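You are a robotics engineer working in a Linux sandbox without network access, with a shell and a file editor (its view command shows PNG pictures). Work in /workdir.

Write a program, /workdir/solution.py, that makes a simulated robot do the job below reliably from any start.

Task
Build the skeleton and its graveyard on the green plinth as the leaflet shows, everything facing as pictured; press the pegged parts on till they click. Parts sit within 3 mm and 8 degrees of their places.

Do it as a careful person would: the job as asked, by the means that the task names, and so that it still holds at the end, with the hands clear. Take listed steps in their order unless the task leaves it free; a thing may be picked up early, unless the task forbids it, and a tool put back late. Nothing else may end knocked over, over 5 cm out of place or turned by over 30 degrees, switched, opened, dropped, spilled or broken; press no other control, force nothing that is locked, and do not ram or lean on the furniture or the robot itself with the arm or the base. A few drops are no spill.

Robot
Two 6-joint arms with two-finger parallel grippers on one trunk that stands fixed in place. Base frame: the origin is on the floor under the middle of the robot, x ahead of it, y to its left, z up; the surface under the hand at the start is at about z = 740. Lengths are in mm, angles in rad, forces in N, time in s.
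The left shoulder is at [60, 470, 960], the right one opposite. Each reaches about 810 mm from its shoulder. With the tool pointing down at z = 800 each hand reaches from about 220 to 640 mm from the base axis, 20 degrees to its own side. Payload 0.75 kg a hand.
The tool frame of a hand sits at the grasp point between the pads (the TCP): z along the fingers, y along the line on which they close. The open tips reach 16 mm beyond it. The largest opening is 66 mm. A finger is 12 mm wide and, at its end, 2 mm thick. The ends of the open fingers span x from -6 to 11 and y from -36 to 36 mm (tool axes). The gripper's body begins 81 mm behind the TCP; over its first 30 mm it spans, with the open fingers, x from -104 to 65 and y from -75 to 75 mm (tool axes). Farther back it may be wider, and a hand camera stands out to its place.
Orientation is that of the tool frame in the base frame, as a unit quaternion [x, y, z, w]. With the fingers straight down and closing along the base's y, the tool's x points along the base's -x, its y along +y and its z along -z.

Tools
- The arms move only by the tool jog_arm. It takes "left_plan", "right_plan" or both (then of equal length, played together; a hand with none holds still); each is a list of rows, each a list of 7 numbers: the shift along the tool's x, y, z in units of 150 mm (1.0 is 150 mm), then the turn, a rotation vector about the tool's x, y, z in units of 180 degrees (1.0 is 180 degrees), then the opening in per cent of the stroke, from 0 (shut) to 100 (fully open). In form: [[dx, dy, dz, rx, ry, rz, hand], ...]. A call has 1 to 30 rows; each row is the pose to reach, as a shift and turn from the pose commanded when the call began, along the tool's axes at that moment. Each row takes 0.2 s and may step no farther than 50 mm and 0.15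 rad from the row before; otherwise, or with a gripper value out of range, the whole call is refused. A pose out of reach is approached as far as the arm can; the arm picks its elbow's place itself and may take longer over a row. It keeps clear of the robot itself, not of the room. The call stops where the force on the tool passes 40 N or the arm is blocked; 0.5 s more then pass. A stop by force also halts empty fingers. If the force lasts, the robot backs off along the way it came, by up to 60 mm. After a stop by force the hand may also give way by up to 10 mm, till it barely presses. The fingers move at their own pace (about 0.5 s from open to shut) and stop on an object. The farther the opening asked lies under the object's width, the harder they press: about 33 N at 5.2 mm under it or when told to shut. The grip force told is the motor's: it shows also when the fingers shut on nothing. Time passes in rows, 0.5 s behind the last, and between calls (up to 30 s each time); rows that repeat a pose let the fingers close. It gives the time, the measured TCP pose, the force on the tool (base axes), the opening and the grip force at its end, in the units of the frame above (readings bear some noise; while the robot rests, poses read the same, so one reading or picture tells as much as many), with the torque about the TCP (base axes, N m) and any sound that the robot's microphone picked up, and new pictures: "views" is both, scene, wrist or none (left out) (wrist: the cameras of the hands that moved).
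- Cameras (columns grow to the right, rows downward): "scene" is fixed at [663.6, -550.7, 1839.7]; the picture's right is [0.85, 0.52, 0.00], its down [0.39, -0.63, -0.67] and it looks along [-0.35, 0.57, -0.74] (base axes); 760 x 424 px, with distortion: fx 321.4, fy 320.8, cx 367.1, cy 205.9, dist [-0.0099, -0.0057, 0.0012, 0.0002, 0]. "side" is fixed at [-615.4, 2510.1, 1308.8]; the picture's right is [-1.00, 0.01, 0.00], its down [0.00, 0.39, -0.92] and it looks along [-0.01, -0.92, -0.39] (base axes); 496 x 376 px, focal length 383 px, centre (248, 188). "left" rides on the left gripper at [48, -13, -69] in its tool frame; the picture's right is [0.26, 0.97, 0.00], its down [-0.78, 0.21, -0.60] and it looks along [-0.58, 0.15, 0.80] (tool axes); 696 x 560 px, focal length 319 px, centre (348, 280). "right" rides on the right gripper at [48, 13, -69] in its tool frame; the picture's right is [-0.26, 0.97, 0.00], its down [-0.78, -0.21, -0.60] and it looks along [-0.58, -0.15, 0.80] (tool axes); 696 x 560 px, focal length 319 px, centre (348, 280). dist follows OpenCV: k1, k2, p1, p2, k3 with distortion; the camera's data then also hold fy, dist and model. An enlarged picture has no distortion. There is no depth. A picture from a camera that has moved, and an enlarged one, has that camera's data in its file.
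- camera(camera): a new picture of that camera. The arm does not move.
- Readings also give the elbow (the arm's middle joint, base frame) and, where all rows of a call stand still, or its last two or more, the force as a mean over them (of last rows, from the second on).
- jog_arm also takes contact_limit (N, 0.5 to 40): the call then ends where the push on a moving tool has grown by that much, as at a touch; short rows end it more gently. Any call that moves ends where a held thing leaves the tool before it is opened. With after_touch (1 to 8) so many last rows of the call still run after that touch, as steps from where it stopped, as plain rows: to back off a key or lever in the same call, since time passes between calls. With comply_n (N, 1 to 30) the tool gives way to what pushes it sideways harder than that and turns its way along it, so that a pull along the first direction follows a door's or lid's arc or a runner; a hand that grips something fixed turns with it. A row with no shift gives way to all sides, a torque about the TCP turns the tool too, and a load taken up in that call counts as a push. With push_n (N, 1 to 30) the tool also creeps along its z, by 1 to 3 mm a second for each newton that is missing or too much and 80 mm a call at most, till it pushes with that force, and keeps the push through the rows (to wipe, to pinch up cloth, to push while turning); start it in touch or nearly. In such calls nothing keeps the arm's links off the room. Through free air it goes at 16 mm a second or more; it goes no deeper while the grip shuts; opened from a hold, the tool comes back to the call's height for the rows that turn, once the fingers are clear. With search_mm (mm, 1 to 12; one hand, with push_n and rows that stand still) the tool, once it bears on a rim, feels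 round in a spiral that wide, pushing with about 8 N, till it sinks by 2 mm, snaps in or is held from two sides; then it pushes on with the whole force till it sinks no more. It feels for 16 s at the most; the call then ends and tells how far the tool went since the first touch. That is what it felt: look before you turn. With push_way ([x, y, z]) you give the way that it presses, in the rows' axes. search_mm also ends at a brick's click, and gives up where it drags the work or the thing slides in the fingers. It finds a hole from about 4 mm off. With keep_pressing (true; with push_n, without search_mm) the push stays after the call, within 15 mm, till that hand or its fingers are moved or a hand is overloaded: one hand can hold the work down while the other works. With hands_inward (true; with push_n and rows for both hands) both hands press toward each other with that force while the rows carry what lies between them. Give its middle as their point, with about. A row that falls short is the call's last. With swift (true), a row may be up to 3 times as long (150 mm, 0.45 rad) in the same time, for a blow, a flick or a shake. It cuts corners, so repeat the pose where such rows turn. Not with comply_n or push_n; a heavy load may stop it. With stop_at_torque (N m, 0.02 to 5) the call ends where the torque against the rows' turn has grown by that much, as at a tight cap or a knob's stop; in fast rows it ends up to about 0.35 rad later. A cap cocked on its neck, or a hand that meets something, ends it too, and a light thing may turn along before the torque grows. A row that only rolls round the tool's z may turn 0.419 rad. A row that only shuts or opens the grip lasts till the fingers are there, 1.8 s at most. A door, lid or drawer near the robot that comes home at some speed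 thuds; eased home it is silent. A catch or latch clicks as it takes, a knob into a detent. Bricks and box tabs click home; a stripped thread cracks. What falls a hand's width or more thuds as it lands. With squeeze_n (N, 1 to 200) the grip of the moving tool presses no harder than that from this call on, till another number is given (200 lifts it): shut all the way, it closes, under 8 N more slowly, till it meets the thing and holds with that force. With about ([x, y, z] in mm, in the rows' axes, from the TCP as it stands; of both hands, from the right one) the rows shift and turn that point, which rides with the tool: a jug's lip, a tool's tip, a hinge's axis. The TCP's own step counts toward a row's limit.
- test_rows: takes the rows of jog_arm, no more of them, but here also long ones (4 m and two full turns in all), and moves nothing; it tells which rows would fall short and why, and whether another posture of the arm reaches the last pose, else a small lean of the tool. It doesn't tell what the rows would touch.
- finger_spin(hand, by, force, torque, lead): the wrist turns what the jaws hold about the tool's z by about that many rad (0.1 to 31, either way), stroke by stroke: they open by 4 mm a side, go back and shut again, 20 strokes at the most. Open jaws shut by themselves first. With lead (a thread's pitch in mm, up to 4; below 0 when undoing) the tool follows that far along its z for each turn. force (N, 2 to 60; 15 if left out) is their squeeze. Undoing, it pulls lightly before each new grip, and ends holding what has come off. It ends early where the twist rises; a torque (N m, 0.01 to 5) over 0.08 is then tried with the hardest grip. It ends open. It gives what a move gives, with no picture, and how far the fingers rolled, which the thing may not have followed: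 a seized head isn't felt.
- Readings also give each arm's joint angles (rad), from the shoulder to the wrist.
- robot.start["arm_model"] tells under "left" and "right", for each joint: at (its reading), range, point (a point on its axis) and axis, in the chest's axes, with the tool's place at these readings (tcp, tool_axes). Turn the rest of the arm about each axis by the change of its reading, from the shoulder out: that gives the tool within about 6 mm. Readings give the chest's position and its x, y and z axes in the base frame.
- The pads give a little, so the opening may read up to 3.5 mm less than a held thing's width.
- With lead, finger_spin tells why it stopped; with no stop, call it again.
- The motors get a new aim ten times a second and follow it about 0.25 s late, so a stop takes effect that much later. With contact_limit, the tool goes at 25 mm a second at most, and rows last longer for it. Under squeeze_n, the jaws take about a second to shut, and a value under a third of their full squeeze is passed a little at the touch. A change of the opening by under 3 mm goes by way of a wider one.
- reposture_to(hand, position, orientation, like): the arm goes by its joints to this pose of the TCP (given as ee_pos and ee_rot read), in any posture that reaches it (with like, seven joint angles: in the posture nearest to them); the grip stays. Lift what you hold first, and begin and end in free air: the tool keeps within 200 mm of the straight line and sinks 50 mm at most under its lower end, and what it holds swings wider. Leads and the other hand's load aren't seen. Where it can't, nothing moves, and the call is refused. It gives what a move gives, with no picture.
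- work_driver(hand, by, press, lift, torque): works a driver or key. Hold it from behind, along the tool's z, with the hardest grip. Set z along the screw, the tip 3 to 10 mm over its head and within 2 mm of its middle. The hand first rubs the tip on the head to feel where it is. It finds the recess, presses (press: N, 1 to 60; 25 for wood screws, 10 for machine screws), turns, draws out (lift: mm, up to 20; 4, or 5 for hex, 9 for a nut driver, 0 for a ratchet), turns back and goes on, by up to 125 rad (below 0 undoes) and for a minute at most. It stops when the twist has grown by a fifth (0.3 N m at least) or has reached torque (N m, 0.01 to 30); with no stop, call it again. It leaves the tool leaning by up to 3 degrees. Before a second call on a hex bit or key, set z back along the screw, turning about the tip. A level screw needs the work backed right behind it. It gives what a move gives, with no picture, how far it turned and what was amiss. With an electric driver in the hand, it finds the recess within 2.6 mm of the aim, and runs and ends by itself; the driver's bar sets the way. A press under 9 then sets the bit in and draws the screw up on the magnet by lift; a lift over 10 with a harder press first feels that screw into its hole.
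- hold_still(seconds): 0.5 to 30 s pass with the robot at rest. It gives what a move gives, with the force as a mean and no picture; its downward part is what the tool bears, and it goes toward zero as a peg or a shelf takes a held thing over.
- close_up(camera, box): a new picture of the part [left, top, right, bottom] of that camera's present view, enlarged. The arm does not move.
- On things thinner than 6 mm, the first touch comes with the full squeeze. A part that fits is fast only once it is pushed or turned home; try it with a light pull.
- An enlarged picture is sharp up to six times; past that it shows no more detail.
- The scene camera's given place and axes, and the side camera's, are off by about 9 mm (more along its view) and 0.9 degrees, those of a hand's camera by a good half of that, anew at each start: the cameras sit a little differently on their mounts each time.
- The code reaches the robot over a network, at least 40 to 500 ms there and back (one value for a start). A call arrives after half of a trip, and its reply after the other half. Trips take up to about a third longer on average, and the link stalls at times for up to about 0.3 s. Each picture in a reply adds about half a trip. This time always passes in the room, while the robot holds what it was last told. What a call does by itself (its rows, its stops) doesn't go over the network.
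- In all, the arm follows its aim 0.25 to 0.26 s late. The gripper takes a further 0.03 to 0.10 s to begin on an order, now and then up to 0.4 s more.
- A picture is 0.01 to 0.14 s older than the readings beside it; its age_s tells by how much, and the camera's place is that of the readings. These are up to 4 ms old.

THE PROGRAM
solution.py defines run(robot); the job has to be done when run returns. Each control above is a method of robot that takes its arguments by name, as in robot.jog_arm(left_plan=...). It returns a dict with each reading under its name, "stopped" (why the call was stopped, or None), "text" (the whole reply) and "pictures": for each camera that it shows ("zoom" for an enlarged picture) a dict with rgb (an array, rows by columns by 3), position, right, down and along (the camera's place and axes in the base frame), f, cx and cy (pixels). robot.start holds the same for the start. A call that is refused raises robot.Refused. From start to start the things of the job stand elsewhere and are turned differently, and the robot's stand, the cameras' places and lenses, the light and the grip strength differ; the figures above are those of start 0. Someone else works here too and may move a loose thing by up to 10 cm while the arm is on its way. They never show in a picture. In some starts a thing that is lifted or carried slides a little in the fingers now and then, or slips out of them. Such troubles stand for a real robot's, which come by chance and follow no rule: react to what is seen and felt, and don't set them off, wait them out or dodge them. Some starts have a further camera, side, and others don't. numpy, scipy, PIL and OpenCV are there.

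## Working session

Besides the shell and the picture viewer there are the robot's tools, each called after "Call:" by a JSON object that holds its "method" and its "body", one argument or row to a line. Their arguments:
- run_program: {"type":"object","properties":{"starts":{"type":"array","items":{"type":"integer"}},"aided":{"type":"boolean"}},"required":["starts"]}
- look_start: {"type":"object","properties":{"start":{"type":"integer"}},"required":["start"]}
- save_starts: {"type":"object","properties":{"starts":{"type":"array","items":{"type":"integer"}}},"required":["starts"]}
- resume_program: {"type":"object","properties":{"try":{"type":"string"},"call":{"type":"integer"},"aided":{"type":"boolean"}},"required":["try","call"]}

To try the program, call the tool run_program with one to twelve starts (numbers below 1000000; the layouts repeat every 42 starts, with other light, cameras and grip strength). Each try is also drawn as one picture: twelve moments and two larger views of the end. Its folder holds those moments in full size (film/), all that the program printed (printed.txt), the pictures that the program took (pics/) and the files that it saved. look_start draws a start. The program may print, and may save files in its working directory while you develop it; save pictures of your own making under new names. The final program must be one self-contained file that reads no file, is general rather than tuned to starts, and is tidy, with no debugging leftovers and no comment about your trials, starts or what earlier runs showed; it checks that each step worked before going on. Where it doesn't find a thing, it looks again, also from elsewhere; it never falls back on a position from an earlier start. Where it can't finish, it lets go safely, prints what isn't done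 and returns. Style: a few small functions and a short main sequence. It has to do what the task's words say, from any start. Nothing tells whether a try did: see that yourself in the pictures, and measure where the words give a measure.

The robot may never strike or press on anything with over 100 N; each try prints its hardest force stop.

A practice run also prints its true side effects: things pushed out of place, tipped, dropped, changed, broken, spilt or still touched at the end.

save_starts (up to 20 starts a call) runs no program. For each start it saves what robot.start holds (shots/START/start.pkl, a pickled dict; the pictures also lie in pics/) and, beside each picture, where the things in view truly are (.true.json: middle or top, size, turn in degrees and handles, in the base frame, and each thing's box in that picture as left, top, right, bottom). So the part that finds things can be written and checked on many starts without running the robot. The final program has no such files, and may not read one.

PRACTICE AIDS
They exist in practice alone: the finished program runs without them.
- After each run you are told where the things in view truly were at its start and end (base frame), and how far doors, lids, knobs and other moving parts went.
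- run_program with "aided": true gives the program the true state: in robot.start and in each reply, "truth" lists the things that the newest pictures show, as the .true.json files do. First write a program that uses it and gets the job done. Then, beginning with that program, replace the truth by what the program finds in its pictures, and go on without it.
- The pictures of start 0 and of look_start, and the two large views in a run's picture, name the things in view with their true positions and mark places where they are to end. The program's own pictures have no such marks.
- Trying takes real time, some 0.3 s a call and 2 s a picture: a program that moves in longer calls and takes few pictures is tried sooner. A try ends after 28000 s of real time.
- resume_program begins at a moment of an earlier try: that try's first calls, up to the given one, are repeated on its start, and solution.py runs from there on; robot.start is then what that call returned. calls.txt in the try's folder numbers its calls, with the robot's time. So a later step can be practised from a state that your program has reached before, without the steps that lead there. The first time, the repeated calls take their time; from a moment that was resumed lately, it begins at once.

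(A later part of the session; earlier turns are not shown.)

View /tmp/m.png

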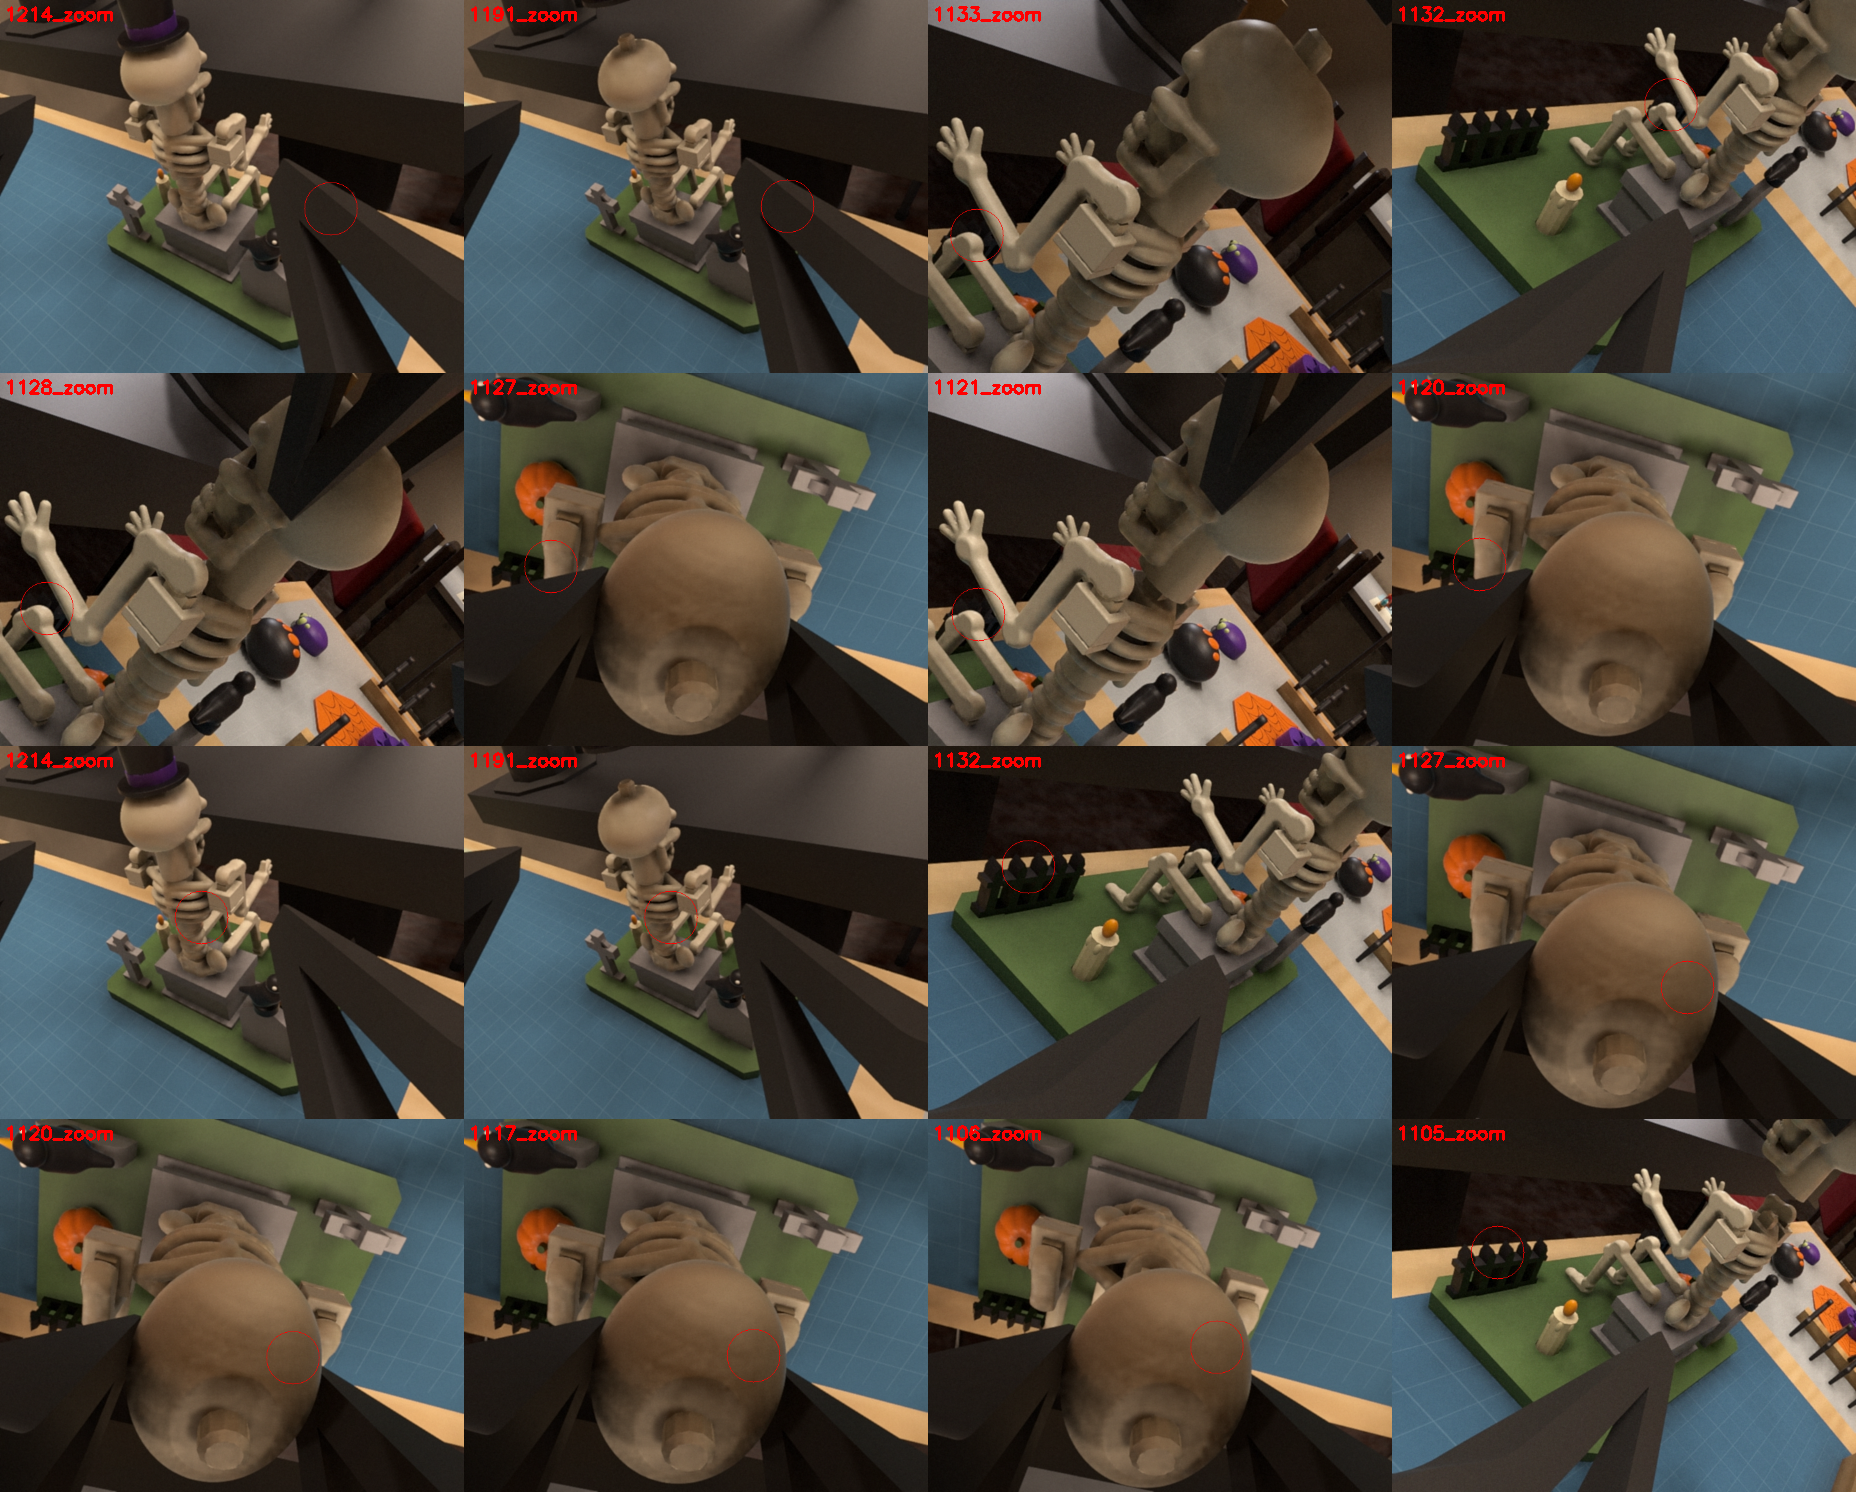

